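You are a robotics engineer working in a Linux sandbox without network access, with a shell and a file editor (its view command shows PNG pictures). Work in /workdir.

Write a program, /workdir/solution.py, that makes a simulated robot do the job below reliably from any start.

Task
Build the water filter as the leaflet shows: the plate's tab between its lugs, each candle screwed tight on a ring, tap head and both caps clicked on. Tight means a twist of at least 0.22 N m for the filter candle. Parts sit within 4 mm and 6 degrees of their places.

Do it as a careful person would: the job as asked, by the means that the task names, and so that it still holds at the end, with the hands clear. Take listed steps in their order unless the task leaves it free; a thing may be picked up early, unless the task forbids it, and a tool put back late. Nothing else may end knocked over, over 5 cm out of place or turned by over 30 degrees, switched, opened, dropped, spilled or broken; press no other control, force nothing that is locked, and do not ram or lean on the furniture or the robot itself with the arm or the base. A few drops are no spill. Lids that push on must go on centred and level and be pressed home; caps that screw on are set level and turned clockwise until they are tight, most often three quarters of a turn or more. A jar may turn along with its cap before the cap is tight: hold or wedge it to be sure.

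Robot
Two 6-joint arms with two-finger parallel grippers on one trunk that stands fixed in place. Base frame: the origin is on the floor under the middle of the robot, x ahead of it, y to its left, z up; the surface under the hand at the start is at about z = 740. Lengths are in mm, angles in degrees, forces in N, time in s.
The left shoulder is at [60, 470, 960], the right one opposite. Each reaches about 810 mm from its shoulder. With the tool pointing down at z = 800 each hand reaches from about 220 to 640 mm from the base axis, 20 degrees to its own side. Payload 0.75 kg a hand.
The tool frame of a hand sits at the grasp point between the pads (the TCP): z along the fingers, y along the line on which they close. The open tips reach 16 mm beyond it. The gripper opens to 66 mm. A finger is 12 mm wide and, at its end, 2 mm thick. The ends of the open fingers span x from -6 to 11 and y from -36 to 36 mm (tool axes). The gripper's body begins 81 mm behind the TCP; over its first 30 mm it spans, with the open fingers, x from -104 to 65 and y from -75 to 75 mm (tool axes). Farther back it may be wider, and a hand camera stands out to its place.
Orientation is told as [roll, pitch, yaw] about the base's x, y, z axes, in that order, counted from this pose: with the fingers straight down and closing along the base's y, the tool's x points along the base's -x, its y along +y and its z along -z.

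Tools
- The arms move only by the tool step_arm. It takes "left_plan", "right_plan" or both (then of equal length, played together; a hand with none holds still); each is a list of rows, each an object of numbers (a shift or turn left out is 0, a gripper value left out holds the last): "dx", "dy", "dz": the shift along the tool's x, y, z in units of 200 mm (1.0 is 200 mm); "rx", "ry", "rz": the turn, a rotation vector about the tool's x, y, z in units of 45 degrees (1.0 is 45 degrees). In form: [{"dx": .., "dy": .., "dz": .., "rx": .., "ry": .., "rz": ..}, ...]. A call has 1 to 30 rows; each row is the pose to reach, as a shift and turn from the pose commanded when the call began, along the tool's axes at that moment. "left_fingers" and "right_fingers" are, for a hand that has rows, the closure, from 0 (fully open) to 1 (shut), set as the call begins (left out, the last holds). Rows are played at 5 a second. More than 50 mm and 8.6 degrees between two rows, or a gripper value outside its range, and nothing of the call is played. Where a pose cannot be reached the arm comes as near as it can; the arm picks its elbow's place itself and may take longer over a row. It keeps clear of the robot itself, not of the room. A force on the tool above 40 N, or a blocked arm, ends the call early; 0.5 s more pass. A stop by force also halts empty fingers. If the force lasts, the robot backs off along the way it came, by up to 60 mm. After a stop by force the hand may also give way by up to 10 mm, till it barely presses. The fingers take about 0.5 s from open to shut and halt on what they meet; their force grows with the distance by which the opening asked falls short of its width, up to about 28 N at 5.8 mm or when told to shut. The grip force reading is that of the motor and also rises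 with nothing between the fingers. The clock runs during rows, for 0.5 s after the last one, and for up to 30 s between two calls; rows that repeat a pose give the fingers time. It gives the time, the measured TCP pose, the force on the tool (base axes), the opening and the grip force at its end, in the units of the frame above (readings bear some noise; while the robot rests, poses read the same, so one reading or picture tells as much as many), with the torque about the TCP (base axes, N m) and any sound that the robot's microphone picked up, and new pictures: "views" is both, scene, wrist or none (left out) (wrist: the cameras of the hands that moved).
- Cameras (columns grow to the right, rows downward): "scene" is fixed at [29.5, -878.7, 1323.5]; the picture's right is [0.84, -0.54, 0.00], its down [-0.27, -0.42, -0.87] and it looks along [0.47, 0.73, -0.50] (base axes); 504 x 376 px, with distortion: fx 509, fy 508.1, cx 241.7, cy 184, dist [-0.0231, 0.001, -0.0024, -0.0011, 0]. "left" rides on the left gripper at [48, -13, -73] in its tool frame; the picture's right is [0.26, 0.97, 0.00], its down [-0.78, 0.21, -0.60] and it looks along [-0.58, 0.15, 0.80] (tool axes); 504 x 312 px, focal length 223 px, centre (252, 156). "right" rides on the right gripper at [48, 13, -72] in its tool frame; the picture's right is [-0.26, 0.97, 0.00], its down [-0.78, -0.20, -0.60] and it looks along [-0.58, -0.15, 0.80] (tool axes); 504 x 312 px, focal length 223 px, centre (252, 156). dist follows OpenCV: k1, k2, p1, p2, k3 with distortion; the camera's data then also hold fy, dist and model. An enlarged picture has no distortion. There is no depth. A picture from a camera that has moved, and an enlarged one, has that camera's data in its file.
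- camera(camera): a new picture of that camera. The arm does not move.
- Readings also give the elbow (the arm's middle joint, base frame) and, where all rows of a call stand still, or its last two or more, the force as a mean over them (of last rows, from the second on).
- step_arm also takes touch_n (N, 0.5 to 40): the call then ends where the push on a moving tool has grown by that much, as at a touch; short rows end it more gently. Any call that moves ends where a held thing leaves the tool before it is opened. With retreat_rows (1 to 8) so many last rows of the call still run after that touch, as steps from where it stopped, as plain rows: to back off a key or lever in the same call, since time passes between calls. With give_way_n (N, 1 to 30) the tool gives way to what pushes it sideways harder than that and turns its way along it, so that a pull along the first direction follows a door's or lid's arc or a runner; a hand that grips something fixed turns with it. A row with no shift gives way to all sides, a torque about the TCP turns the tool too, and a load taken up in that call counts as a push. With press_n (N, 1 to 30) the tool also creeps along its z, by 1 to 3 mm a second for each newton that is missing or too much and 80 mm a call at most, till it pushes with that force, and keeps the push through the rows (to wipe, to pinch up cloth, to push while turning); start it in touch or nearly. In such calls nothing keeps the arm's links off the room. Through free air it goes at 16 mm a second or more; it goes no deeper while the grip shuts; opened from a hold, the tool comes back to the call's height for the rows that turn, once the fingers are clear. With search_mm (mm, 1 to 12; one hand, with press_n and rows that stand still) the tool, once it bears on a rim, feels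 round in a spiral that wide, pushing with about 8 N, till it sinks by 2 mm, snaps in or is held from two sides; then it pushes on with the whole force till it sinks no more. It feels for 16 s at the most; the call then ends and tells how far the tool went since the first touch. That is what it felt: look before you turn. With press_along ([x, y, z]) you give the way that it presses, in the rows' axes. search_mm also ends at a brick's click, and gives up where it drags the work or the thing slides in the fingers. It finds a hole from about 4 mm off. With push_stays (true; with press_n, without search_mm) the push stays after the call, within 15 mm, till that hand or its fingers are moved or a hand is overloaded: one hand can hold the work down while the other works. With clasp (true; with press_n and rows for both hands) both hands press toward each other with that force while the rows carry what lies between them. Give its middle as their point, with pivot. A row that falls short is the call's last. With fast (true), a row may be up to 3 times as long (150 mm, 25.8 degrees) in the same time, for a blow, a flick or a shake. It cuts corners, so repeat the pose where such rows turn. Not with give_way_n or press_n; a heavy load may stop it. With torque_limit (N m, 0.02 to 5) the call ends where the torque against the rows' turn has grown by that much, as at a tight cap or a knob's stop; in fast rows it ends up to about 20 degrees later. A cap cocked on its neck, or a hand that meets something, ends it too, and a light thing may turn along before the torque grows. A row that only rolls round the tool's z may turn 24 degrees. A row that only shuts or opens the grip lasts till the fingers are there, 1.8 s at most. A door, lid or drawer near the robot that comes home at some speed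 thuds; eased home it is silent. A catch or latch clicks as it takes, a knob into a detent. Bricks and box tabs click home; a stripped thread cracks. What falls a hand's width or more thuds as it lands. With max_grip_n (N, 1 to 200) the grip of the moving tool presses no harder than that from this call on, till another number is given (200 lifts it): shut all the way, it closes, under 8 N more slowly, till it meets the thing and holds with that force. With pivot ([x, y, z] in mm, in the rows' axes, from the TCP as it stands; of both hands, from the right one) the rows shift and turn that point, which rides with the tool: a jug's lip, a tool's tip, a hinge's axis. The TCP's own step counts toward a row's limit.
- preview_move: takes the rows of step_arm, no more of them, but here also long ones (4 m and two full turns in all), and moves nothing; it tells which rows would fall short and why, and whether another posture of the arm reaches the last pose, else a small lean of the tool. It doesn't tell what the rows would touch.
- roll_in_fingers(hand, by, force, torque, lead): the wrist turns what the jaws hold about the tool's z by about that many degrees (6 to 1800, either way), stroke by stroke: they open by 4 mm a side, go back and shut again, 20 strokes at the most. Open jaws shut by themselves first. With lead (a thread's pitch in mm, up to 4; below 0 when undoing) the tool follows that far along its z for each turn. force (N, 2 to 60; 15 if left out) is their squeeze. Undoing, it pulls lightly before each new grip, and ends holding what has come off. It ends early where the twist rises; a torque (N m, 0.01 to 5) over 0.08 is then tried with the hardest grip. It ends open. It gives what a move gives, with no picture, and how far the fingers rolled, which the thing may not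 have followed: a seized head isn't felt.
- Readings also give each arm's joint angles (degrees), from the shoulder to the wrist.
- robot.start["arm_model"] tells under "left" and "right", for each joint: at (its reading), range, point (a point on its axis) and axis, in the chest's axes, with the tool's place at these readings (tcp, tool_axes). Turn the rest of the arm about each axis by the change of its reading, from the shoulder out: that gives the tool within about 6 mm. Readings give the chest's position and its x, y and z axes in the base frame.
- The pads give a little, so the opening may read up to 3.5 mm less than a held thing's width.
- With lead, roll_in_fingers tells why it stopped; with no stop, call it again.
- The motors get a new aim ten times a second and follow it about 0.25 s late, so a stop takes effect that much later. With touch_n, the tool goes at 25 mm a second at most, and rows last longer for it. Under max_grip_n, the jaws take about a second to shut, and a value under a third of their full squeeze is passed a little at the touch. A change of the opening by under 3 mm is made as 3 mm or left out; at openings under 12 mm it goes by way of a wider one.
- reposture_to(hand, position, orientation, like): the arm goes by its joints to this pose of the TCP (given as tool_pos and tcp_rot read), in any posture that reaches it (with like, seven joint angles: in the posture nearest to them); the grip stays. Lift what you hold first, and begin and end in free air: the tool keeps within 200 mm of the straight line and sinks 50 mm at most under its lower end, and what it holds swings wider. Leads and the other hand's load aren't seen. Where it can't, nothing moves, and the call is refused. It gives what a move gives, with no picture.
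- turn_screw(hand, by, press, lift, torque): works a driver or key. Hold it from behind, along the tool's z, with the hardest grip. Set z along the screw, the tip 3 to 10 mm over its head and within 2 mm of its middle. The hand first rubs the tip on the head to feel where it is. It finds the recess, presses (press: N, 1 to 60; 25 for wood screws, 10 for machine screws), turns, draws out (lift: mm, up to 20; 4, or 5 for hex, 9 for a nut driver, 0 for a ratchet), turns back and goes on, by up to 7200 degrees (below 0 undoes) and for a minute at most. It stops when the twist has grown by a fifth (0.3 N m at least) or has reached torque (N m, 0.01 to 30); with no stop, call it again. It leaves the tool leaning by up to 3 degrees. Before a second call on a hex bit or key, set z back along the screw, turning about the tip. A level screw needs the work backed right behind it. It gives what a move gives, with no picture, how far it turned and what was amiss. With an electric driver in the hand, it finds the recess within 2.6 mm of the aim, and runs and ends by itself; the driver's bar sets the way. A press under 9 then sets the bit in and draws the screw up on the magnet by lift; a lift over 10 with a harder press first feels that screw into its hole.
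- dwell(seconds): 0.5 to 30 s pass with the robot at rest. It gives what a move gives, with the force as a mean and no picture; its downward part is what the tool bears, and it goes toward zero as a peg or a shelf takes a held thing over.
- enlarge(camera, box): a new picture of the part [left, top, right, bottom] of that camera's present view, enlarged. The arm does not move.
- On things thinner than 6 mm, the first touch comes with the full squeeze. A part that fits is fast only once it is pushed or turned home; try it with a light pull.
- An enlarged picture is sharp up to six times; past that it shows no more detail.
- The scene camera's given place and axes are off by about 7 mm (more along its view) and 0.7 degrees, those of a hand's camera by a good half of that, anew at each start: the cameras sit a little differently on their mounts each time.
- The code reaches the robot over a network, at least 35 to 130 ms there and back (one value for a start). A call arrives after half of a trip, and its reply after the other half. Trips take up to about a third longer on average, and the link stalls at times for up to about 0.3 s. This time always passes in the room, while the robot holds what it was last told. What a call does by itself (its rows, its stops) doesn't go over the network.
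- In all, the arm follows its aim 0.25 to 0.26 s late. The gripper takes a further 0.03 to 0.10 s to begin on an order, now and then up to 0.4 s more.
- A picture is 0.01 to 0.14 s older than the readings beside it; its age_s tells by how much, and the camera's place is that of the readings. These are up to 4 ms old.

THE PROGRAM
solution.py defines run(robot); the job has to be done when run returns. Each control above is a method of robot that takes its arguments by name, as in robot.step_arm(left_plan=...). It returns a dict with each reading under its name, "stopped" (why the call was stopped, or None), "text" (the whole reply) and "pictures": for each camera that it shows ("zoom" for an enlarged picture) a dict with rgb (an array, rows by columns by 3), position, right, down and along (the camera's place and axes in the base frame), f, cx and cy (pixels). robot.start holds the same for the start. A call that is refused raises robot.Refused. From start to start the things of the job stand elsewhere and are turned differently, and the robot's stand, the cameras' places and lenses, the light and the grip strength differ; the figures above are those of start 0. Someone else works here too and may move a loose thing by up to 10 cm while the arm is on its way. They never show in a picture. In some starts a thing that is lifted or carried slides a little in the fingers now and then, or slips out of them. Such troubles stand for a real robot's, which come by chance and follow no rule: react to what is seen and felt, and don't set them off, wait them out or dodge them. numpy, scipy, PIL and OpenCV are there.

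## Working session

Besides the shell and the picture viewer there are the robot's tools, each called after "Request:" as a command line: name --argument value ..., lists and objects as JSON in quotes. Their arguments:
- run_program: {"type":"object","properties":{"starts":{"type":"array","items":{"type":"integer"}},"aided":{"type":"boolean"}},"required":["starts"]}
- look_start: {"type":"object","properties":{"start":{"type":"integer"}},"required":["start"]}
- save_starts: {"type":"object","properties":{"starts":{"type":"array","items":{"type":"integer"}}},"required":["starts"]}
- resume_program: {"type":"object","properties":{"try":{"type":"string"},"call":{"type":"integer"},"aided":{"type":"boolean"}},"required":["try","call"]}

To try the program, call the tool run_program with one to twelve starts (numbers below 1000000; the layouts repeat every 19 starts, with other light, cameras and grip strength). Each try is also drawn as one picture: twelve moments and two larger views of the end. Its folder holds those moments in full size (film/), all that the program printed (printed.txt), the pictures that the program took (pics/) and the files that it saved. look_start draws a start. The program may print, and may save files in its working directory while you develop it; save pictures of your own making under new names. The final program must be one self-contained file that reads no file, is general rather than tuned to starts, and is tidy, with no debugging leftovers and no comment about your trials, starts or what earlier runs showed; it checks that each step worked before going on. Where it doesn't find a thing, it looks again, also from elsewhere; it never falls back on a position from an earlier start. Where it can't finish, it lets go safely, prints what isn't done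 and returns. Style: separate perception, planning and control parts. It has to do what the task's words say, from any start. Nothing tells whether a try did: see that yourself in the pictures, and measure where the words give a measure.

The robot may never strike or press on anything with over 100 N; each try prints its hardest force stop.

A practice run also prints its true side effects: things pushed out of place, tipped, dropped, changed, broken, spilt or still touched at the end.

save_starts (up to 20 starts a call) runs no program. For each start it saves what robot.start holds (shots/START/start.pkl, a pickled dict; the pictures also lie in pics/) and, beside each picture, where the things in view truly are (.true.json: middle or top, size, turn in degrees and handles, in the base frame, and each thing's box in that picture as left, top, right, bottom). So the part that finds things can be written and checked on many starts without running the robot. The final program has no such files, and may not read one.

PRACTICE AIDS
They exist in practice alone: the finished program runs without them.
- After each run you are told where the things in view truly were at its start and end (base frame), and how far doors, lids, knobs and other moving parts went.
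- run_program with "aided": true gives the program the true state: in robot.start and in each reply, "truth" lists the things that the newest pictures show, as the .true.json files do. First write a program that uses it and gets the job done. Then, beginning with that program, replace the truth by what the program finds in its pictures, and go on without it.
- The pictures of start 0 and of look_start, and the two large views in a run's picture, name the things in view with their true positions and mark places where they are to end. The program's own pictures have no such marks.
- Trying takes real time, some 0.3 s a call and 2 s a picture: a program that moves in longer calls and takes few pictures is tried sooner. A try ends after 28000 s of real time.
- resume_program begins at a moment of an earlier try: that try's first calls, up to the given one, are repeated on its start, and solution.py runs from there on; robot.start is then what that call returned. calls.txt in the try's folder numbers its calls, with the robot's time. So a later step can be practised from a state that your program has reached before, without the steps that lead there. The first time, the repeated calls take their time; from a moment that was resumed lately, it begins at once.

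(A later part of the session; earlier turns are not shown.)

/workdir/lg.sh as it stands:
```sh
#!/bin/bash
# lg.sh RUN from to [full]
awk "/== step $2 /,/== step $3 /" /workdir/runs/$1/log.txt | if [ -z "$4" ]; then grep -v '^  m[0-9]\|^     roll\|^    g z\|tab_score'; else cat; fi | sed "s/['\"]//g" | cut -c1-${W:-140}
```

Request:
run_program --starts '[20,25,38,27,28,30,31,32]' --aided true

```text
start 20: the program ran to its end; ended at 2092 s after 1140 calls; force stops 0; side effects: none; picture: runs/047_start20/film.png
truly, at the start (base frame, mm): filter tank middle [515.0, -38.0, 848.0], turned -89.0 degrees; candle plate middle [551.0, 168.0, 780.0], turned -89.0 degrees; sealing ring middle [430.0, -154.0, 762.0], turned -89.0 degrees; sealing ring middle [431.0, -224.0, 762.0], turned -89.0 degrees; sealing ring middle [432.0, -294.0, 762.0], turned -89.0 degrees; filter barrel middle [567.0, -252.0, 819.0], turned -89.0 degrees; filter lid middle [398.0, 290.0, 766.0], turned -89.0 degrees; strainer cup middle [608.0, 327.0, 773.0], turned 147.0 degrees; filter candle middle [609.0, -406.0, 803.0], turned -89.0 degrees; filter candle middle [530.0, -389.0, 776.0], turned 82.0 degrees; filter candle middle [424.0, -402.0, 776.0], turned 118.0 degrees; dust cap middle [361.0, 155.0, 760.0], turned -99.0 degrees; tap head middle [372.0, 55.0, 766.0], turned -89.0 degrees; vent cap middle [361.0, -190.0, 761.0], turned -89.0 degrees; black work board middle [483.0, -38.0, 754.0], turned -89.0 degrees
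truly, at the end (base frame, mm): filter tank middle [380.0, -622.0, 836.0], turned 177.0 degrees; candle plate middle [378.0, -652.0, 944.0], turned 176.0 degrees; filter barrel middle [376.0, -661.0, 1000.0], turned 114.0 degrees; filter lid middle [375.0, -661.0, 1074.0], turned 103.0 degrees; strainer cup middle [375.0, -662.0, 1082.0], turned 8.0 degrees; filter candle middle [339.0, -636.0, 989.0], turned 3.0 degrees; dust cap middle [375.0, -662.0, 1101.0], turned 152.0 degrees; tap head middle [385.0, -533.0, 868.0], turned 133.0 degrees; vent cap middle [377.0, -661.0, 971.0], turned 135.0 degrees
END 17

start 25: the program ran to its end; ended at 1938 s after 1109 calls; force stops 0; side effects: none; picture: runs/047_start25/film.png
truly, at the start (base frame, mm): filter tank middle [511.0, 59.0, 848.0], turned 87.0 degrees; candle plate middle [531.0, 260.0, 780.0], turned -93.0 degrees; sealing ring middle [390.0, -54.0, 762.0], turned -93.0 degrees; sealing ring middle [387.0, -124.0, 762.0], turned -93.0 degrees; sealing ring middle [384.0, -194.0, 762.0], turned -93.0 degrees; filter barrel middle [520.0, -160.0, 819.0], turned -93.0 degrees; filter lid middle [386.0, 392.0, 766.0], turned -93.0 degrees; strainer cup middle [528.0, 423.0, 773.0], turned -175.0 degrees; filter candle middle [553.0, -317.0, 803.0], turned -93.0 degrees; filter candle middle [465.0, -303.0, 776.0], turned -45.0 degrees; filter candle middle [363.0, -308.0, 803.0], turned -93.0 degrees; dust cap middle [344.0, 249.0, 760.0], turned -93.0 degrees; tap head middle [345.0, 158.0, 766.0], turned -93.0 degrees; vent cap middle [348.0, -73.0, 761.0], turned -92.0 degrees; black work board middle [450.0, 58.0, 754.0], turned -93.0 degrees
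truly, at the end (base frame, mm): filter tank middle [439.0, -508.0, 836.0], turned 32.0 degrees; candle plate middle [424.0, -483.0, 944.0], turned 31.0 degrees; filter barrel middle [421.0, -476.0, 1000.0], turned -147.0 degrees; filter lid middle [421.0, -476.0, 1074.0], turned 163.0 degrees; strainer cup middle [422.0, -476.0, 1082.0], turned 60.0 degrees; filter candle middle [396.0, -436.0, 989.0], turned -113.0 degrees; filter candle middle [397.0, -515.0, 989.0], turned 103.0 degrees; filter candle middle [466.0, -475.0, 989.0], turned -174.0 degrees; dust cap middle [422.0, -476.0, 1101.0], turned -167.0 degrees
While fitting the tap head: the tap head is not where it was.
END 17

start 38: the program ran to its end; ended at 2133 s after 1201 calls; force stops 0; side effects: none; picture: runs/047_start38/film.png
truly, at the start (base frame, mm): filter tank middle [483.0, -94.0, 848.0], turned -88.0 degrees; candle plate middle [514.0, 113.0, 780.0], turned -88.0 degrees; sealing ring middle [401.0, -212.0, 762.0], turned -88.0 degrees; sealing ring middle [404.0, -282.0, 762.0], turned -88.0 degrees; sealing ring middle [406.0, -352.0, 762.0], turned -88.0 degrees; filter barrel middle [571.0, -298.0, 819.0], turned -92.0 degrees; filter lid middle [359.0, 232.0, 766.0], turned -88.0 degrees; strainer cup middle [580.0, 346.0, 768.0], turned 53.0 degrees; filter candle middle [589.0, -438.0, 776.0], turned 11.0 degrees; filter candle middle [505.0, -441.0, 776.0], turned -34.0 degrees; filter candle middle [400.0, -433.0, 776.0], turned 108.0 degrees; dust cap middle [320.0, 97.0, 760.0], turned -13.0 degrees; tap head middle [338.0, -4.0, 766.0], turned -88.0 degrees; vent cap middle [351.0, -246.0, 761.0], turned -16.0 degrees; black work board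 middle [451.0, -95.0, 754.0], turned -88.0 degrees
truly, at the end (base frame, mm): filter tank middle [377.0, -658.0, 836.0], turned -52.0 degrees; candle plate middle [400.0, -641.0, 944.0], turned -53.0 degrees; filter barrel middle [407.0, -637.0, 1000.0], turned -137.0 degrees; filter lid middle [407.0, -637.0, 1074.0], turned 82.0 degrees; strainer cup middle [406.0, -637.0, 1082.0], turned -178.0 degrees; filter candle middle [365.0, -617.0, 989.0], turned 10.0 degrees; filter candle middle [413.0, -681.0, 989.0], turned -134.0 degrees; filter candle middle [444.0, -608.0, 989.0], turned 57.0 degrees; dust cap middle [406.0, -637.0, 1101.0], turned -111.0 degrees; tap head middle [307.0, -713.0, 869.0], turned -110.0 degrees; vent cap middle [407.0, -636.0, 971.0], turned -69.0 degrees
END 17

start 27: the program ran to its end; ended at 1903 s after 1074 calls; force stops 0; side effects: none; picture: runs/047_start27/film.png
truly, at the start (base frame, mm): filter tank middle [475.0, -18.0, 848.0], turned -90.0 degrees; candle plate middle [514.0, 187.0, 780.0], turned -90.0 degrees; sealing ring middle [388.0, -133.0, 762.0], turned -90.0 degrees; sealing ring middle [388.0, -203.0, 762.0], turned -90.0 degrees; sealing ring middle [389.0, -273.0, 762.0], turned -90.0 degrees; filter barrel middle [547.0, -230.0, 819.0], turned 28.0 degrees; filter lid middle [340.0, 409.0, 764.0], turned -171.0 degrees; strainer cup middle [567.0, 344.0, 773.0], turned -36.0 degrees; filter candle middle [576.0, -384.0, 776.0], turned 111.0 degrees; filter candle middle [469.0, -388.0, 803.0], turned -90.0 degrees; filter candle middle [374.0, -388.0, 803.0], turned -90.0 degrees; dust cap middle [331.0, 154.0, 760.0], turned -54.0 degrees; tap head middle [333.0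, 77.0, 766.0], turned -90.0 degrees; vent cap middle [318.0, -168.0, 761.0], turned -90.0 degrees; black work board middle [443.0, -18.0, 754.0], turned -90.0 degrees
truly, at the end (base frame, mm): filter tank middle [398.0, -601.0, 836.0], turned -175.0 degrees; candle plate middle [403.0, -631.0, 944.0], turned -175.0 degrees; filter barrel middle [402.0, -639.0, 1000.0], turned -40.0 degrees; filter lid middle [402.0, -638.0, 1074.0], turned -43.0 degrees; strainer cup middle [402.0, -638.0, 1082.0], turned -172.0 degrees; filter candle middle [408.0, -686.0, 989.0], turned -20.0 degrees; filter candle middle [362.0, -621.0, 989.0], turned -137.0 degrees; filter candle middle [441.0, -613.0, 989.0], turned -92.0 degrees; dust cap middle [402.0, -638.0, 1101.0], turned -161.0 degrees; tap head middle [390.0, -512.0, 869.0], turned 140.0 degrees; vent cap middle [404.0, -640.0, 971.0], turned -159.0 degrees
END 17

start 28: the program ran to its end; ended at 1994 s after 1146 calls; force stops 0; side effects: none; picture: runs/047_start28/film.png
truly, at the start (base frame, mm): filter tank middle [482.0, 33.0, 848.0], turned -87.0 degrees; candle plate middle [511.0, 240.0, 780.0], turned -87.0 degrees; sealing ring middle [401.0, -86.0, 762.0], turned -87.0 degrees; sealing ring middle [405.0, -156.0, 762.0], turned -87.0 degrees; sealing ring middle [409.0, -226.0, 762.0], turned -87.0 degrees; filter barrel middle [600.0, -166.0, 819.0], turned 170.0 degrees; filter lid middle [354.0, 357.0, 766.0], turned -87.0 degrees; strainer cup middle [505.0, 441.0, 773.0], turned -44.0 degrees; filter candle middle [571.0, -347.0, 776.0], turned 90.0 degrees; filter candle middle [494.0, -337.0, 803.0], turned -87.0 degrees; filter candle middle [399.0, -342.0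, 803.0], turned -87.0 degrees; dust cap middle [326.0, 210.0, 760.0], turned -87.0 degrees; tap head middle [336.0, 121.0, 766.0], turned -87.0 degrees; vent cap middle [333.0, -125.0, 761.0], turned -87.0 degrees; black work board middle [450.0, 31.0, 754.0], turned -87.0 degrees
truly, at the end (base frame, mm): filter tank middle [415.0, -557.0, 836.0], turned -177.0 degrees; candle plate middle [419.0, -587.0, 944.0], turned -176.0 degrees; filter barrel middle [421.0, -596.0, 1000.0], turned -1.0 degrees; filter lid middle [420.0, -596.0, 1074.0], turned 144.0 degrees; strainer cup middle [420.0, -597.0, 1082.0], turned -50.0 degrees; filter candle middle [378.0, -575.0, 989.0], turned -48.0 degrees; filter candle middle [458.0, -570.0, 989.0], turned -90.0 degrees; filter candle middle [423.0, -642.0, 989.0], turned -136.0 degrees; dust cap middle [420.0, -597.0, 1101.0], turned 167.0 degrees; tap head middle [410.0, -468.0, 868.0], turned 141.0 degrees; vent cap middle [420.0, -596.0, 971.0], turned -155.0 degrees
While fitting the dust cap: the dust cap is not between the fingers.
END 17

start 30: the program ran to its end; ended at 1952 s after 1124 calls; force stops 0; side effects: none; picture: runs/047_start30/film.png
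truly, at the start (base frame, mm): filter tank middle [487.0, 12.0, 848.0], turned -88.0 degrees; candle plate middle [521.0, 218.0, 780.0], turned -88.0 degrees; sealing ring middle [404.0, -105.0, 762.0], turned -88.0 degrees; sealing ring middle [406.0, -175.0, 762.0], turned -88.0 degrees; sealing ring middle [408.0, -245.0, 762.0], turned -88.0 degrees; filter barrel middle [568.0, -195.0, 819.0], turned -110.0 degrees; filter lid middle [366.0, 339.0, 766.0], turned -88.0 degrees; strainer cup middle [532.0, 415.0, 773.0], turned -57.0 degrees; filter candle middle [586.0, -355.0, 803.0], turned -88.0 degrees; filter candle middle [497.0, -344.0, 776.0], turned 0.0 degrees; filter candle middle [396.0, -361.0, 803.0], turned -88.0 degrees; dust cap middle [335.0, 193.0, 760.0], turned -88.0 degrees; tap head middle [343.0, 103.0, 766.0], turned -88.0 degrees; vent cap middle [335.0, -142.0, 761.0], turned -88.0 degrees; black work board middle [456.0, 11.0, 754.0], turned -88.0 degrees
truly, at the end (base frame, mm): filter tank middle [417.0, -569.0, 836.0], turned -173.0 degrees; candle plate middle [421.0, -601.0, 944.0], turned -174.0 degrees; filter barrel middle [423.0, -610.0, 1000.0], turned 82.0 degrees; filter lid middle [422.0, -609.0, 1074.0], turned 153.0 degrees; strainer cup middle [422.0, -607.0, 1082.0], turned 155.0 degrees; filter candle middle [427.0, -655.0, 989.0], turned -133.0 degrees; filter candle middle [460.0, -582.0, 989.0], turned -44.0 degrees; filter candle middle [380.0, -591.0, 989.0], turned -135.0 degrees; dust cap middle [422.0, -607.0, 1101.0], turned 164.0 degrees; tap head middle [407.0, -480.0, 868.0], turned 144.0 degrees; vent cap middle [422.0, -610.0, 971.0], turned -178.0 degrees
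While fitting the vent cap: the vent cap is not between the fingers.
END 17

start 31: the program ran to its end; ended at 2071 s after 1182 calls; force stops 0; side effects: none; picture: runs/047_start31/film.png
truly, at the start (base frame, mm): filter tank middle [536.0, -10.0, 848.0], turned -88.0 degrees; candle plate middle [570.0, 196.0, 780.0], turned -88.0 degrees; sealing ring middle [453.0, -127.0, 762.0], turned -88.0 degrees; sealing ring middle [454.0, -197.0, 762.0], turned -88.0 degrees; sealing ring middle [456.0, -267.0, 762.0], turned -88.0 degrees; filter barrel middle [574.0, -249.0, 819.0], turned 1.0 degrees; filter lid middle [401.0, 404.0, 766.0], turned 177.0 degrees; strainer cup middle [631.0, 361.0, 773.0], turned -143.0 degrees; filter candle middle [634.0, -377.0, 803.0], turned -88.0 degrees; filter candle middle [537.0, -397.0, 776.0], turned 149.0 degrees; filter candle middle [459.0, -382.0, 776.0], turned 85.0 degrees; dust cap middle [384.0, 171.0, 760.0], turned -88.0 degrees; tap head middle [392.0, 81.0, 766.0], turned -88.0 degrees; vent cap middle [397.0, -147.0, 761.0], turned 18.0 degrees; black work board middle [504.0, -11.0, 754.0], turned -88.0 degrees
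truly, at the end (base frame, mm): filter tank middle [386.0, -593.0, 836.0], turned -167.0 degrees; candle plate middle [392.0, -623.0, 944.0], turned -168.0 degrees; filter barrel middle [394.0, -631.0, 1000.0], turned -87.0 degrees; filter lid middle [393.0, -630.0, 1074.0], turned 126.0 degrees; strainer cup middle [394.0, -630.0, 1082.0], turned 90.0 degrees; filter candle middle [428.0, -601.0, 989.0], turned -99.0 degrees; filter candle middle [403.0, -676.0, 989.0], turned 49.0 degrees; filter candle middle [350.0, -617.0, 989.0], turned -71.0 degrees; dust cap middle [394.0, -630.0, 1101.0], turned 177.0 degrees; tap head middle [366.0, -506.0, 868.0], turned 152.0 degrees; vent cap middle [394.0, -631.0, 971.0], turned 61.0 degrees
END 17

start 32: the program ran to its end; ended at 1630 s after 858 calls; force stops 0; side effects: none; picture: runs/047_start32/film.png
truly, at the start (base frame, mm): filter tank middle [468.0, -69.0, 848.0], turned -91.0 degrees; candle plate middle [511.0, 136.0, 780.0], turned -91.0 degrees; sealing ring middle [379.0, -182.0, 762.0], turned -91.0 degrees; sealing ring middle [378.0, -252.0, 762.0], turned -91.0 degrees; sealing ring middle [377.0, -322.0, 762.0], turned -91.0 degrees; filter barrel middle [531.0, -261.0, 819.0], turned -87.0 degrees; filter lid middle [363.0, 263.0, 766.0], turned -91.0 degrees; strainer cup middle [499.0, 323.0, 773.0], turned -55.0 degrees; filter candle middle [550.0, -440.0, 803.0], turned -91.0 degrees; filter candle middle [455.0, -438.0, 803.0], turned -91.0 degrees; filter candle middle [360.0, -437.0, 803.0], turned -91.0 degrees; dust cap middle [325.0, 119.0, 760.0], turned -91.0 degrees; tap head middle [328.0, 29.0, 766.0], turned -91.0 degrees; black work board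 middle [436.0, -68.0, 754.0], turned -91.0 degrees
truly, at the end (base frame, mm): filter tank middle [468.0, -69.0, 848.0], turned -91.0 degrees; candle plate middle [511.0, 136.0, 780.0], turned -91.0 degrees; sealing ring middle [379.0, -182.0, 762.0], turned -91.0 degrees; sealing ring middle [378.0, -252.0, 762.0], turned -91.0 degrees; sealing ring middle [377.0, -322.0, 762.0], turned -91.0 degrees; filter barrel middle [520.0, -325.0, 855.0], turned -80.0 degrees; filter lid middle [363.0, 263.0, 766.0], turned -91.0 degrees; strainer cup middle [499.0, 323.0, 773.0], turned -55.0 degrees; filter candle middle [551.0, -444.0, 805.0], turned -91.0 degrees; filter candle middle [455.0, -438.0, 803.0], turned -91.0 degrees; filter candle middle [360.0, -437.0, 803.0], turned -91.0 degrees; dust cap middle [325.0, 119.0, 760.0], turned -91.0 degrees; tap head middle [328.0, 29.0, 766.0], turned -91.0 degrees
While placing the tank: the right arm stopped: stopped in row 6 (right hand): the held thing left the tool; the commanded pose is now the measured one.
While placing the tank: the barrel is not to be found.
While placing the tank: the barrel is not to be found.
While placing the tank: the barrel is not to be found.
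While placing the tank: the barrel is not to be found.
While placing the tank: the barrel is not to be found.
While placing the tank: the barrel is not to be found.
While placing the tank: the barrel is not to be found.
END 3
```

```bash
cd /workdir; for s in 20 25 38 27 28 30 31; do echo "-- $s: $(grep -c 'heard: snap' runs/047_start$s/replies.txt) snaps; other: $(grep '^heard' runs/047_start$s/replies.txt | grep -v snap | sort | uniq -c | tr '\n' ' ')"; grep SEATED runs/047_start$s/log.txt | sed "s/['\"]//g; s/< sits_well (SEATED, //; s/np.True_/T/g; s/True/T/g; s/False/F/g" | cut -c1-60 | awk '{printf "%s | ", $0} END {print ""}' | cut -c1-900; done; ./lg.sh 047_start32 3 4 | head -12; ls runs/047_start32/film
```

```text
-- 20: 3 snaps; other: 
 tap head, T, T, [0.2 -0.8 0.6 lean 1.1 yaw 134.3]) 0s |  plate, T, F, [-0.5 -0.1 -0.2 lean 0.0 yaw -0.2]) 0s |  vent cap, T, T, [-0.1 -0.2 0.4 lean 0.4 yaw 135.4]) 0s |  ring, T, F, [0.5 -0.2 -0.6 lean 0.0 yaw 74.9]) 0s |  ring, T, F, [-1.0 -0.1 -0.7 lean 0.1 yaw -164.6]) 0s |  ring, T, F, [0.6 -0.3 -0.8 lean 0.1 yaw 134.7]) 0s |  candle, T, T, [0.0 0.2 1.5 lean 0.0 yaw 89.6]) 0s |  candle, T, T, [0.1 0.5 1.4 lean 0.1 yaw 1.8]) 0s |  candle, T, T, [-0.1 0.1 1.2 lean 0.1 yaw 33.1]) 0s |  barrel, T, F, [-0.5 -0.1 0.8 lean 0.1 yaw 120.6]) 0s |  lid, T, F, [1.3 0.1 -0.8 lean 0.1 yaw -14.6]) 0s |  strainer, T, F, [0.1 1.0 -1.2 lean 0.7 yaw 29.9]) 0s |  dust cap, T, T, [0.5 -0.4 1.5 lean 0.7 yaw 29.5]) 0s | 
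-- 25: 3 snaps; other: 
 tap head, T, T, [0.4 -0.1 0.1 lean 0.9 yaw 73.7]) 0s |  plate, T, F, [-0.5 1.2 0.3 lean 0.2 yaw -0.1]) 0s |  vent cap, T, T, [0.2 0.0 0.5 lean 0.4 yaw 15.0]) 0s |  ring, T, F, [0.7 -0.6 -0.8 lean 0.1 yaw -14.8]) 0s |  ring, T, F, [-1.1 0.4 0.3 lean 0.2 yaw 0.4]) 0s |  ring, T, F, [0.5 0.6 -0.6 lean 0.3 yaw 29.9]) 0s |  candle, T, T, [0.0 -0.0 1.5 lean 0.0 yaw -26.3]) 0s |  candle, T, T, [-0.2 0.3 1.6 lean 0.1 yaw 31.0]) 0s |  candle, T, T, [-0.1 -0.5 1.7 lean 0.1 yaw -13.1]) 0s |  barrel, T, F, [1.3 0.2 1.1 lean 0.1 yaw -1.2]) 0s |  lid, T, F, [0.5 0.5 -0.7 lean 0.1 yaw -45.1]) 0s |  strainer, T, F, [-0.7 1.1 -1.4 lean 0.8 yaw -15.4]) 0s |  dust cap, T, T, [0.2 -0.0 1.9 lean 0.5 yaw 44.5]) 0s | 
-- 38: 3 snaps; other: 
 tap head, T, T, [-0.0 0.8 1.7 lean 0.7 yaw 120.4]) 0s |  plate, T, F, [0.2 0.8 0.1 lean 0.0 yaw -0.3]) 0s |  vent cap, T, T, [-0.1 0.3 0.5 lean 0.2 yaw 90.4]) 0s |  ring, T, F, [-0.1 0.4 -0.7 lean 0.3 yaw 45.8]) 0s |  ring, T, F, [-0.5 0.7 -0.5 lean 0.2 yaw 121.4]) 0s |  ring, T, F, [0.0 -0.2 -0.7 lean 0.2 yaw 90.0]) 0s |  candle, T, T, [0.1 -0.0 1.6 lean 0.1 yaw -144.3]) 0s |  candle, T, T, [0.1 0.0 1.6 lean 0.0 yaw 49.8]) 0s |  candle, T, T, [0.2 0.0 1.4 lean 0.0 yaw -40.6]) 0s |  barrel, T, F, [0.9 0.4 0.6 lean 0.2 yaw 88.5]) 0s |  lid, T, F, [0.5 -0.5 -0.5 lean 0.2 yaw -135.0]) 0s |  strainer, T, F, [-0.7 0.4 -1.2 lean 0.5 yaw 46.0]) 0s |  dust cap, T, T, [-0.1 -0.6 1.9 lean 0.4 yaw 47.3]) 0s | 
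-- 27: 3 snaps; other: 
 tap head, T, T, [0.3 -0.6 1.1 lean 0.7 yaw 134.3]) 0s |  plate, T, F, [-0.2 -0.3 -0.3 lean 0.1 yaw -0.2]) 0s |  vent cap, T, T, [-0.0 -0.0 0.9 lean 0.8 yaw -166.1]) 0s |  ring, T, F, [0.2 -0.7 -0.7 lean 0.2 yaw -149.6]) 0s |  ring, T, F, [-0.1 0.0 -0.6 lean 0.0 yaw 179.9]) 0s |  ring, T, F, [0.6 -0.2 -0.6 lean 0.1 yaw -150.2]) 0s |  candle, T, T, [-0.1 0.3 2.0 lean 0.1 yaw -148.3]) 0s |  candle, T, T, [0.1 0.4 1.8 lean 0.1 yaw 48.2]) 0s |  candle, T, T, [-0.2 0.4 2.0 lean 0.1 yaw -99.9]) 0s |  barrel, T, F, [-0.6 -0.0 0.2 lean 0.2 yaw -166.0]) 0s |  lid, T, F, [0.0 0.1 -0.6 lean 0.1 yaw -165.2]) 0s |  strainer, T, F, [-1.5 -0.7 -1.5 lean 0.7 yaw 104.2]) 0s |  dust cap, T, T, [0.2 -0.2 1.8 lean 1.2 yaw 29.1]) 0s | 
-- 28: 3 snaps; other: 
 tap head, T, T, [0.1 -0.5 0.4 lean 0.2 yaw 133.4]) 0s |  plate, T, F, [-0.4 -0.4 0.1 lean 0.0 yaw -0.1]) 0s |  vent cap, T, T, [-0.1 -0.2 0.6 lean 0.2 yaw -164.2]) 0s |  ring, T, F, [0.6 -0.5 -0.6 lean 0.2 yaw 120.4]) 0s |  ring, T, F, [-0.6 0.2 -0.6 lean 0.3 yaw -165.2]) 0s |  ring, T, F, [0.7 -0.4 -0.7 lean 0.1 yaw -150.0]) 0s |  candle, T, T, [-0.1 0.3 1.5 lean 0.1 yaw 33.0]) 0s |  candle, T, T, [-0.0 0.5 1.4 lean 0.1 yaw -145.8]) 0s |  candle, T, T, [-0.2 0.2 1.5 lean 0.1 yaw -100.0]) 0s |  barrel, T, F, [-1.4 -1.4 0.8 lean 0.1 yaw 89.6]) 0s |  lid, T, F, [-0.6 1.3 -0.7 lean 0.0 yaw 44.6]) 0s |  strainer, T, F, [0.1 0.2 -1.2 lean 0.5 yaw 119.9]) 0s |  dust cap, T, T, [0.0 -0.1 1.6 lean 0.7 yaw -90.0]) 0s | 
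-- 30: 3 snaps; other: 
 tap head, T, T, [0.1 -0.9 0.7 lean 1.3 yaw 134.6]) 0s |  plate, T, F, [-0.1 0.0 0.0 lean 0.0 yaw -0.9]) 0s |  vent cap, T, T, [-0.2 -0.2 0.6 lean 0.3 yaw 179.9]) 0s |  ring, T, F, [-0.6 0.1 -0.6 lean 0.0 yaw 104.9]) 0s |  ring, T, F, [-0.8 -0.8 -0.7 lean 0.2 yaw 179.5]) 0s |  ring, T, F, [0.3 -0.7 -1.0 lean 0.3 yaw -150.1]) 0s |  candle, T, T, [-0.2 0.4 1.7 lean 0.0 yaw -146.2]) 0s |  candle, T, T, [0.1 -0.0 1.7 lean 0.1 yaw -147.4]) 0s |  candle, T, T, [-0.1 0.2 2.0 lean 0.0 yaw 33.8]) 0s |  barrel, T, F, [-1.9 -1.0 1.0 lean 0.1 yaw 90.2]) 0s |  lid, T, F, [0.4 -1.1 -0.6 lean 0.1 yaw 59.5]) 0s |  strainer, T, F, [-0.5 0.2 -1.2 lean 0.6 yaw -30.0]) 0s |  dust cap, T, T, [0.1 -0.7 1.5 lean 0.6 yaw 44.9]) 0s | 
-- 31: 3 snaps; other: 
 tap head, T, T, [0.1 -0.7 0.6 lean 0.9 yaw 136.3]) 0s |  plate, T, F, [0.4 -0.3 0.1 lean 0.1 yaw 0.3]) 0s |  vent cap, T, T, [-0.2 -0.1 0.4 lean 0.3 yaw -60.2]) 0s |  ring, T, F, [-0.2 -1.0 -0.5 lean 0.2 yaw 120.7]) 0s |  ring, T, F, [0.1 -0.7 -0.7 lean 0.2 yaw 45.0]) 0s |  ring, T, F, [-0.6 -0.2 -0.7 lean 0.2 yaw 150.3]) 0s |  candle, T, T, [-0.0 0.2 1.5 lean 0.1 yaw -10.6]) 0s |  candle, T, T, [0.3 0.2 1.3 lean 0.1 yaw 124.1]) 0s |  candle, T, T, [-0.1 0.1 1.3 lean 0.0 yaw -113.5]) 0s |  barrel, T, F, [-0.1 -1.0 0.6 lean 0.1 yaw 162.2]) 0s |  lid, T, F, [-0.3 -0.6 -0.7 lean 0.1 yaw 165.7]) 0s |  strainer, T, F, [0.6 -0.9 -1.1 lean 0.6 yaw 165.3]) 0s |  dust cap, T, T, [0.0 -0.3 1.7 lean 0.8 yaw 30.0]) 0s | 
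== step 3 placing the tank call 139 t 49.0
   tank       [-1.9  3.9 -0.1] lean 0.0 true 0.0 yaw err 0.6
   plate      [-0.2  2.9  0.2] lean 0.1 true 0.0 yaw err 0.6
   ring       [ 2.   3.4 -0.9] lean 0.0 true 0.0 
   ring       [ 2.5  3.2 -1. ] lean 0.0 true 0.0 
   ring       [ 2.6  3.  -1.1] lean 0.0 true 0.0 
   barrel     [1.6 4.6 0.1] lean 0.1 true 0.0 
   lid        [-1.3  2.9  0.2] lean 0.0 true 0.0 
   strainer   [-0.8  3.2 -0.4] lean 0.2 true 0.0 
   candle     [2.7 3.6 0.4] lean 0.0 true 0.0 
   candle     [3.1 2.7 0.4] lean 0.1 true 0.0 
   candle     [2.9 2.6 0.5] lean 0.1 true 0.0 
00_0s.png
01_58s.png
02_98s.png
03_165s.png
04_240s.png
05_400s.png
06_553s.png
07_803s.png
08_941s.png
09_1160s.png
10_1357s.png
11_1630s.png
```

View /workdir/runs/047_start32/film.png

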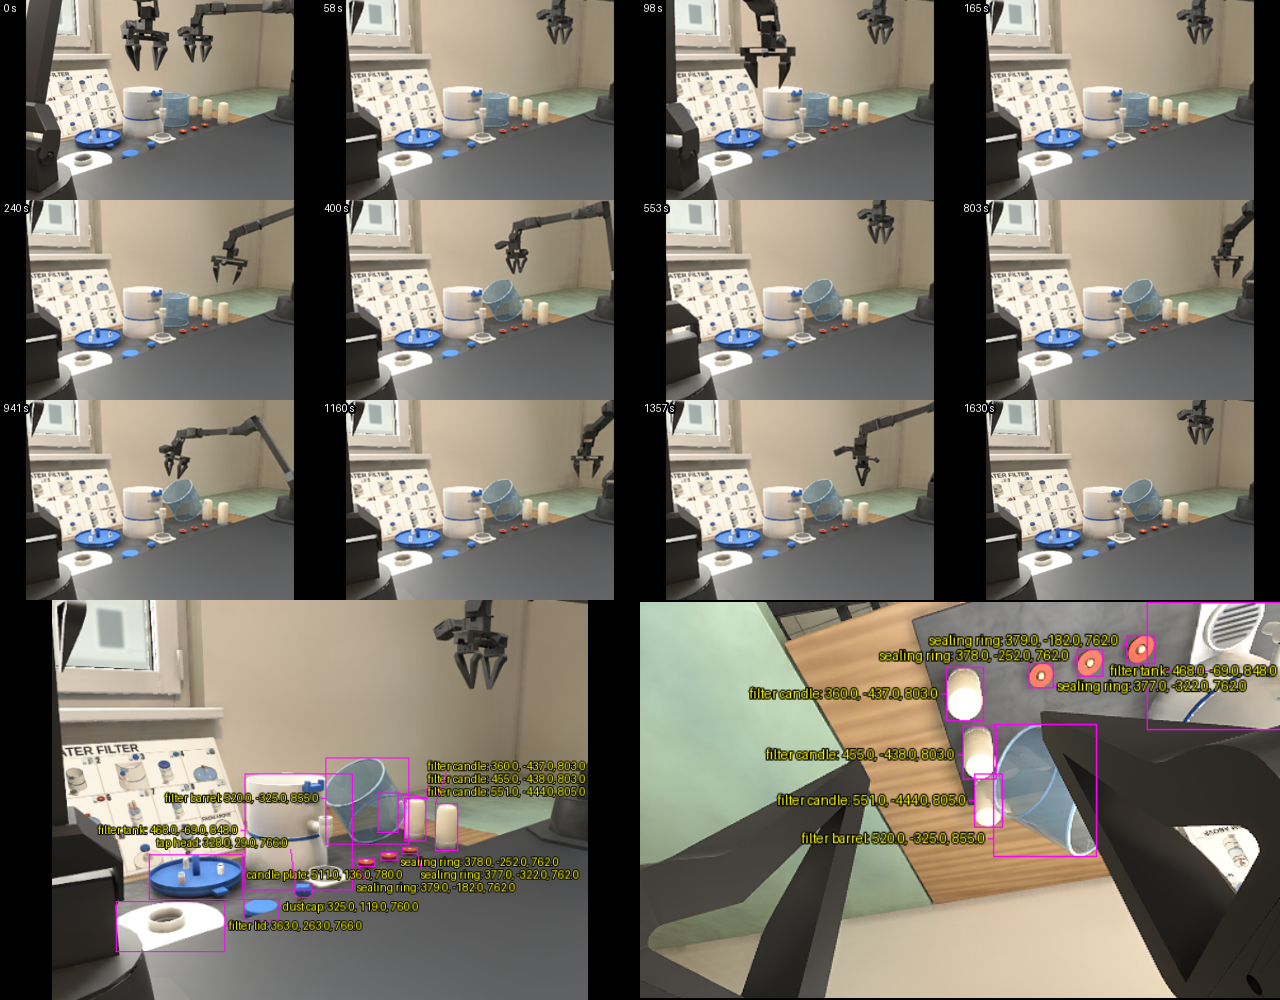

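```bash
cd /workdir; cat > rp.sh <<'EOF'
#!/bin/bash
# rp.sh RUN side from to : compact replies
awk -v s=$2 -v a=$3 -v b=$4 '/^#/{n=substr($1,2)+0; if(n>=a&&n<=b) printf "\n%s %s", $1, substr($0,index($0,"{"),70)} n>=a&&n<=b&&($1=="time:"||$1==s"_tool_pos:"||$1==s"_grip_width:"||$1==s"_contact_force:"){$1=""; printf " |%s",$0} n>=a&&n<=b&&/^(stopped|heard)/{printf " | %s",substr($0,1,60)}' /workdir/runs/$1/replies.txt | sed "s/'//g"; echo
EOF
chmod +x rp.sh; ./lg.sh 047_start32 3 4 1| sed -n 17,34p; ls runs/047_start32/fail* runs/047_start28/fail* runs/047_start30/fail*; ./rp.sh 047_start32 right 148 160
```

```text
  m52 barrel 0.72/0.79 d [ 0.4 -0.4 -0.1 -0.  -0.1 -1.1] 0.1s
  m53 barrel 0.68/0.79 d [-0.1 -0.1  0.  -0.   0.  -1.5] 0.1s
  m54 candle 0.66/1.00 d [ 0.3  1.2  0.2  0.   0.  -0. ] 0.1s
 < next_transfer (right, 0.4, (wall, 1, 0), False) 6s
 > take_hold (right, barrel, (wall, 1, 0), [532.9 -256.8 752.0 lean 0.0 yaw -5.8], call, 142)
  m55 barrel 0.85/0.47 d [-0.5 -0.3 -0.   0.  -0.2 -0. ] 0.1s
  m56 barrel 0.79/0.36 d [-0.4  0.   0.8 -0.1 -0.2 -0. ] 0.1s
 < take_hold (open, 0.8) 1s
  m57 hand barrel 0.77/0.28 d [-3.5 -2.7 -1.9 -1.3 -0.1  3.3] 0.5s
 > set_down (right, [266.6 -862.4 740.0 lean 0.0 yaw 0.0])
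While placing the tank: the right arm stopped: stopped in row 6 (right hand): the held thing left the tool; the commanded pose is now the me
  m58 barrel 0.04/0.67 d [-30.2   7.1  -2.6   3.7   5.3   1.6] 0.2s
  m59 barrel 0.04/0.60 d [-24.6   9.7  -1.2   4.    4.4  -0. ] 0.2s
  m60 barrel 0.04/0.68 d [ 14.5 -32.3  -4.3  -8.1  -2.1  -2. ] 0.2s
  m61 barrel 0.06/0.85 d [-18.3  26.4   2.4   5.5   2.4   0. ] 0.2s
  m62 barrel 0.07/0.59 d [-24.6 -15.3  -2.6  -4.2   4.2  -0.4] 0.2s
  m63 barrel 0.04/0.65 d [-22.1  14.   -4.9   2.7   4.1   0.3] 0.2s
 < identify (barrel, False, 2, [630.6 -258.9 749.4 lean 8.0 yaw -150.0], [530.9 -261.0 751.8 lean 1.2 yaw -2.7]) 2s
runs/047_start28/fail_1065.pkl
runs/047_start28/fail_1145.pkl
runs/047_start28/fail_1146.pkl
runs/047_start30/fail_1123.pkl
runs/047_start30/fail_1124.pkl
runs/047_start30/fail_451.pkl
runs/047_start32/fail_154.pkl
runs/047_start32/fail_257.pkl
runs/047_start32/fail_357.pkl
runs/047_start32/fail_457.pkl
runs/047_start32/fail_557.pkl
runs/047_start32/fail_657.pkl
runs/047_start32/fail_757.pkl
runs/047_start32/fail_857.pkl

#148 {right_plan: 10} | 375.4 | [526.0, -342.3, 879.0] | [3.6, 1.4, 6.2] | 35.8
#149 {right_plan: 2} | 376.4 | [525.5, -342.7, 877.8] | [2.4, -1.1, -0.6] | 35.8
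#150 {right_plan: 2} | 377.4 | [524.7, -342.2, 877.3] | [12.4, 3.7, 2.1] | 35.8
#151 {right_plan: 2, right_fingers: 1.0, max_grip_n: 200} | 378.7 | [524.2, -342.3, 877.2] | [-5.5, -1.6, -0.3] | 0.8
#152 {right_plan: 8} | 380.9 | [523.7, -343.1, 916.9] | [-0.7, -0.1, -11.3] | 0.8
#154 {right_plan: 30} | 383.8 | [524.7, -344.7, 1032.2] | [10.3, 2.6, 7.8] | 0.0 | stopped in row 6 (right hand): the held thing left the tool;
#155 {right_plan: 2, right_fingers: 0.4545454545454546, max_grip_n: 2 | 385.5 | [525.1, -344.5, 1032.4] | [11.2, 3.1, 6.7] | 36.0
#156 {right_plan: 6} | 387.3 | [523.7, -344.5, 1074.2] | [-23.2, -8.1, -12.8] | 36.0
#157 {right_plan: 2, right_fingers: 0.0, max_grip_n: 200} | 389.4 | [523.7, -345.1, 1074.0] | [9.2, 2.5, 5.6] | 65.9
#158 {hand: right, position: [522.1177968057921, -345.3431612357848,  | 390.2 | [523.7, -345.1, 1074.0] | [5.3, 1.1, 2.4] | 65.9
#159 {right_plan: 10} | 392.9 | [510.0, -283.1, 990.7] | [20.3, 7.8, 3.5] | 65.9
```

```bash
cd /workdir; ./lg.sh 047_start28 16 17 1| head -24; ./lg.sh 047_start30 6 7 1| head -20
```

```text
== step 16 fitting the dust cap call 1052 t 206.0
 > review (dust cap, [320.8 211.9 752.3 lean 0.1 yaw 0.2])
  m248 dust cap 0.72/1.00 d [-0.3  0.2  0.4 -0.1 -0.1  0. ] 0.1s
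 < next_transfer (left, 1.1, (top, 2.5, 0), False) 8s
 > take_hold (left, dust cap, (top, 2.5, 0), [320.6 212.1 752.3 lean 0.0 yaw 0.3], call, 1056)
  m249 dust cap 0.68/1.00 d [-0.6  6.7  1.1  0.1 -0.1  0. ] 0.1s
While fitting the dust cap: the dust cap is not between the fingers.
  m250 dust cap 0.75/1.00 d [ 0.6  0.9  0.6 -0.8 -0.   0.2] 0.1s
  m251 dust cap 0.72/1.00 d [ 0.  -0.3 -0.2  0.9 -0.5  0. ] 0.1s
 < identify (dust cap, True, 1, [313.7 287.7 752.0 lean 0.0 yaw 0.0], [314.1 288.5 752.3 lean 0.1 yaw 0.5]) 1s
 > review (dust cap, [314.1 288.5 752.3 lean 0.1 yaw 0.5])
  m252 dust cap 0.73/1.00 d [-0.2  0.1  0.1 -0.1 -0.2  0. ] 0.1s
 < next_transfer (left, 1.1, (top, 2.5, 0), False) 7s
 > take_hold (left, dust cap, (top, 2.5, 0), [313.9 288.7 752.1 lean 0.0 yaw 0.5], call, 1081)
  m253 dust cap 0.70/1.00 d [ 0.1  0.1  0.7  0.1 -0.1  0. ] 0.1s
 < take_hold (open, 54.7) 0s
  m254 hand dust cap 0.65/0.76 d [ 0.9 -0.3  0.4  0.4  0.3  0. ] 0.1s
 > set_down (left, [316.8 5.3 752.0 lean 0.0 yaw 0.0])
  m255 hand dust cap 0.65/0.76 d [ 0.1 -0.  -0.2 -0.3 -0.1  0. ] 0.1s
    g z 770.1 miss [ 0.2 -3.1  6.6 -0.7 -0.5  0.1] F [-8.  14.7 11.5] 
 < lower 0.3 0s
 > review (dust cap, [317.1 1.9 752.0 lean 0.0 yaw -29.6])
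  m256 dust cap 0.70/1.00 d [-0.   0.8  0.7 -0.1 -0.   0. ] 0.1s
 < next_transfer (right, 12.3, (top, 2.5, 10), True) 2s
== step 6 fitting the vent cap call 441 t 134.0
 > review (vent cap, [329.9 -140.9 751.9 lean 0.1 yaw 0.0])
  m139 vent cap 0.56/1.00 d [-0.2 -0.1 -0.2  0.1 -0.1 -0. ] 0.2s
  m140 candle 0.69/0.99 d [-1.  -1.9  0.4 -0.   0.  -0.5] 0.0s
 < next_transfer (right, 9.4, (top, 2.5, 0), True) 2s
 > take_hold (right, vent cap, (top, 2.5, 0), [329.5 -141.1 751.9 lean 0.0 yaw 0.0], call, 444)
  m141 vent cap 0.68/1.00 d [ 0.3 -0.1 -0.2 -0.2  0.  -0. ] 0.1s
While fitting the vent cap: the vent cap is not between the fingers.
  m142 vent cap 0.63/1.00 d [-0.4  0.3 -1.  -0.1 -0.3  0. ] 0.3s
  m143 vent cap 0.67/1.00 d [-0.7  0.5  1.3  1.   0.4  0. ] 0.2s
 < identify (vent cap, True, 1, [327.0 -50.7 752.0 lean 0.0 yaw 0.0], [326.1 -50.1 752.1 lean 0.1 yaw 0.2]) 1s
 > review (vent cap, [326.1 -50.1 752.1 lean 0.1 yaw 0.2])
  m144 vent cap 0.57/1.00 d [ 0.2  0.1 -0.3  0.2 -0.  -0. ] 0.4s
 < next_transfer (right, 5.9, (top, 2.5, 0), True) 2s
 > take_hold (right, vent cap, (top, 2.5, 0), [326.2 -50.1 751.9 lean 0.0 yaw 0.1], call, 468)
  m145 vent cap 0.49/1.00 d [ 0.1 -0.6 -0.1  0.2 -0.2 -0. ] 0.1s
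 < take_hold (open, 19.7) 0s
  m146 hand vent cap 0.48/0.35 d [ 1.8 -0.1 -0.4  0.8 -0.3 -0.3] 0.1s
  m147 hand vent cap 0.67/0.35 d [-0.  -0.1 -0.1  0.  -0.2 -0. ] 0.1s
  m148 plate 0.57/0.41 d [-0.3 -0.3  0.2  0.1  0.1  0. ] 0.1s
```

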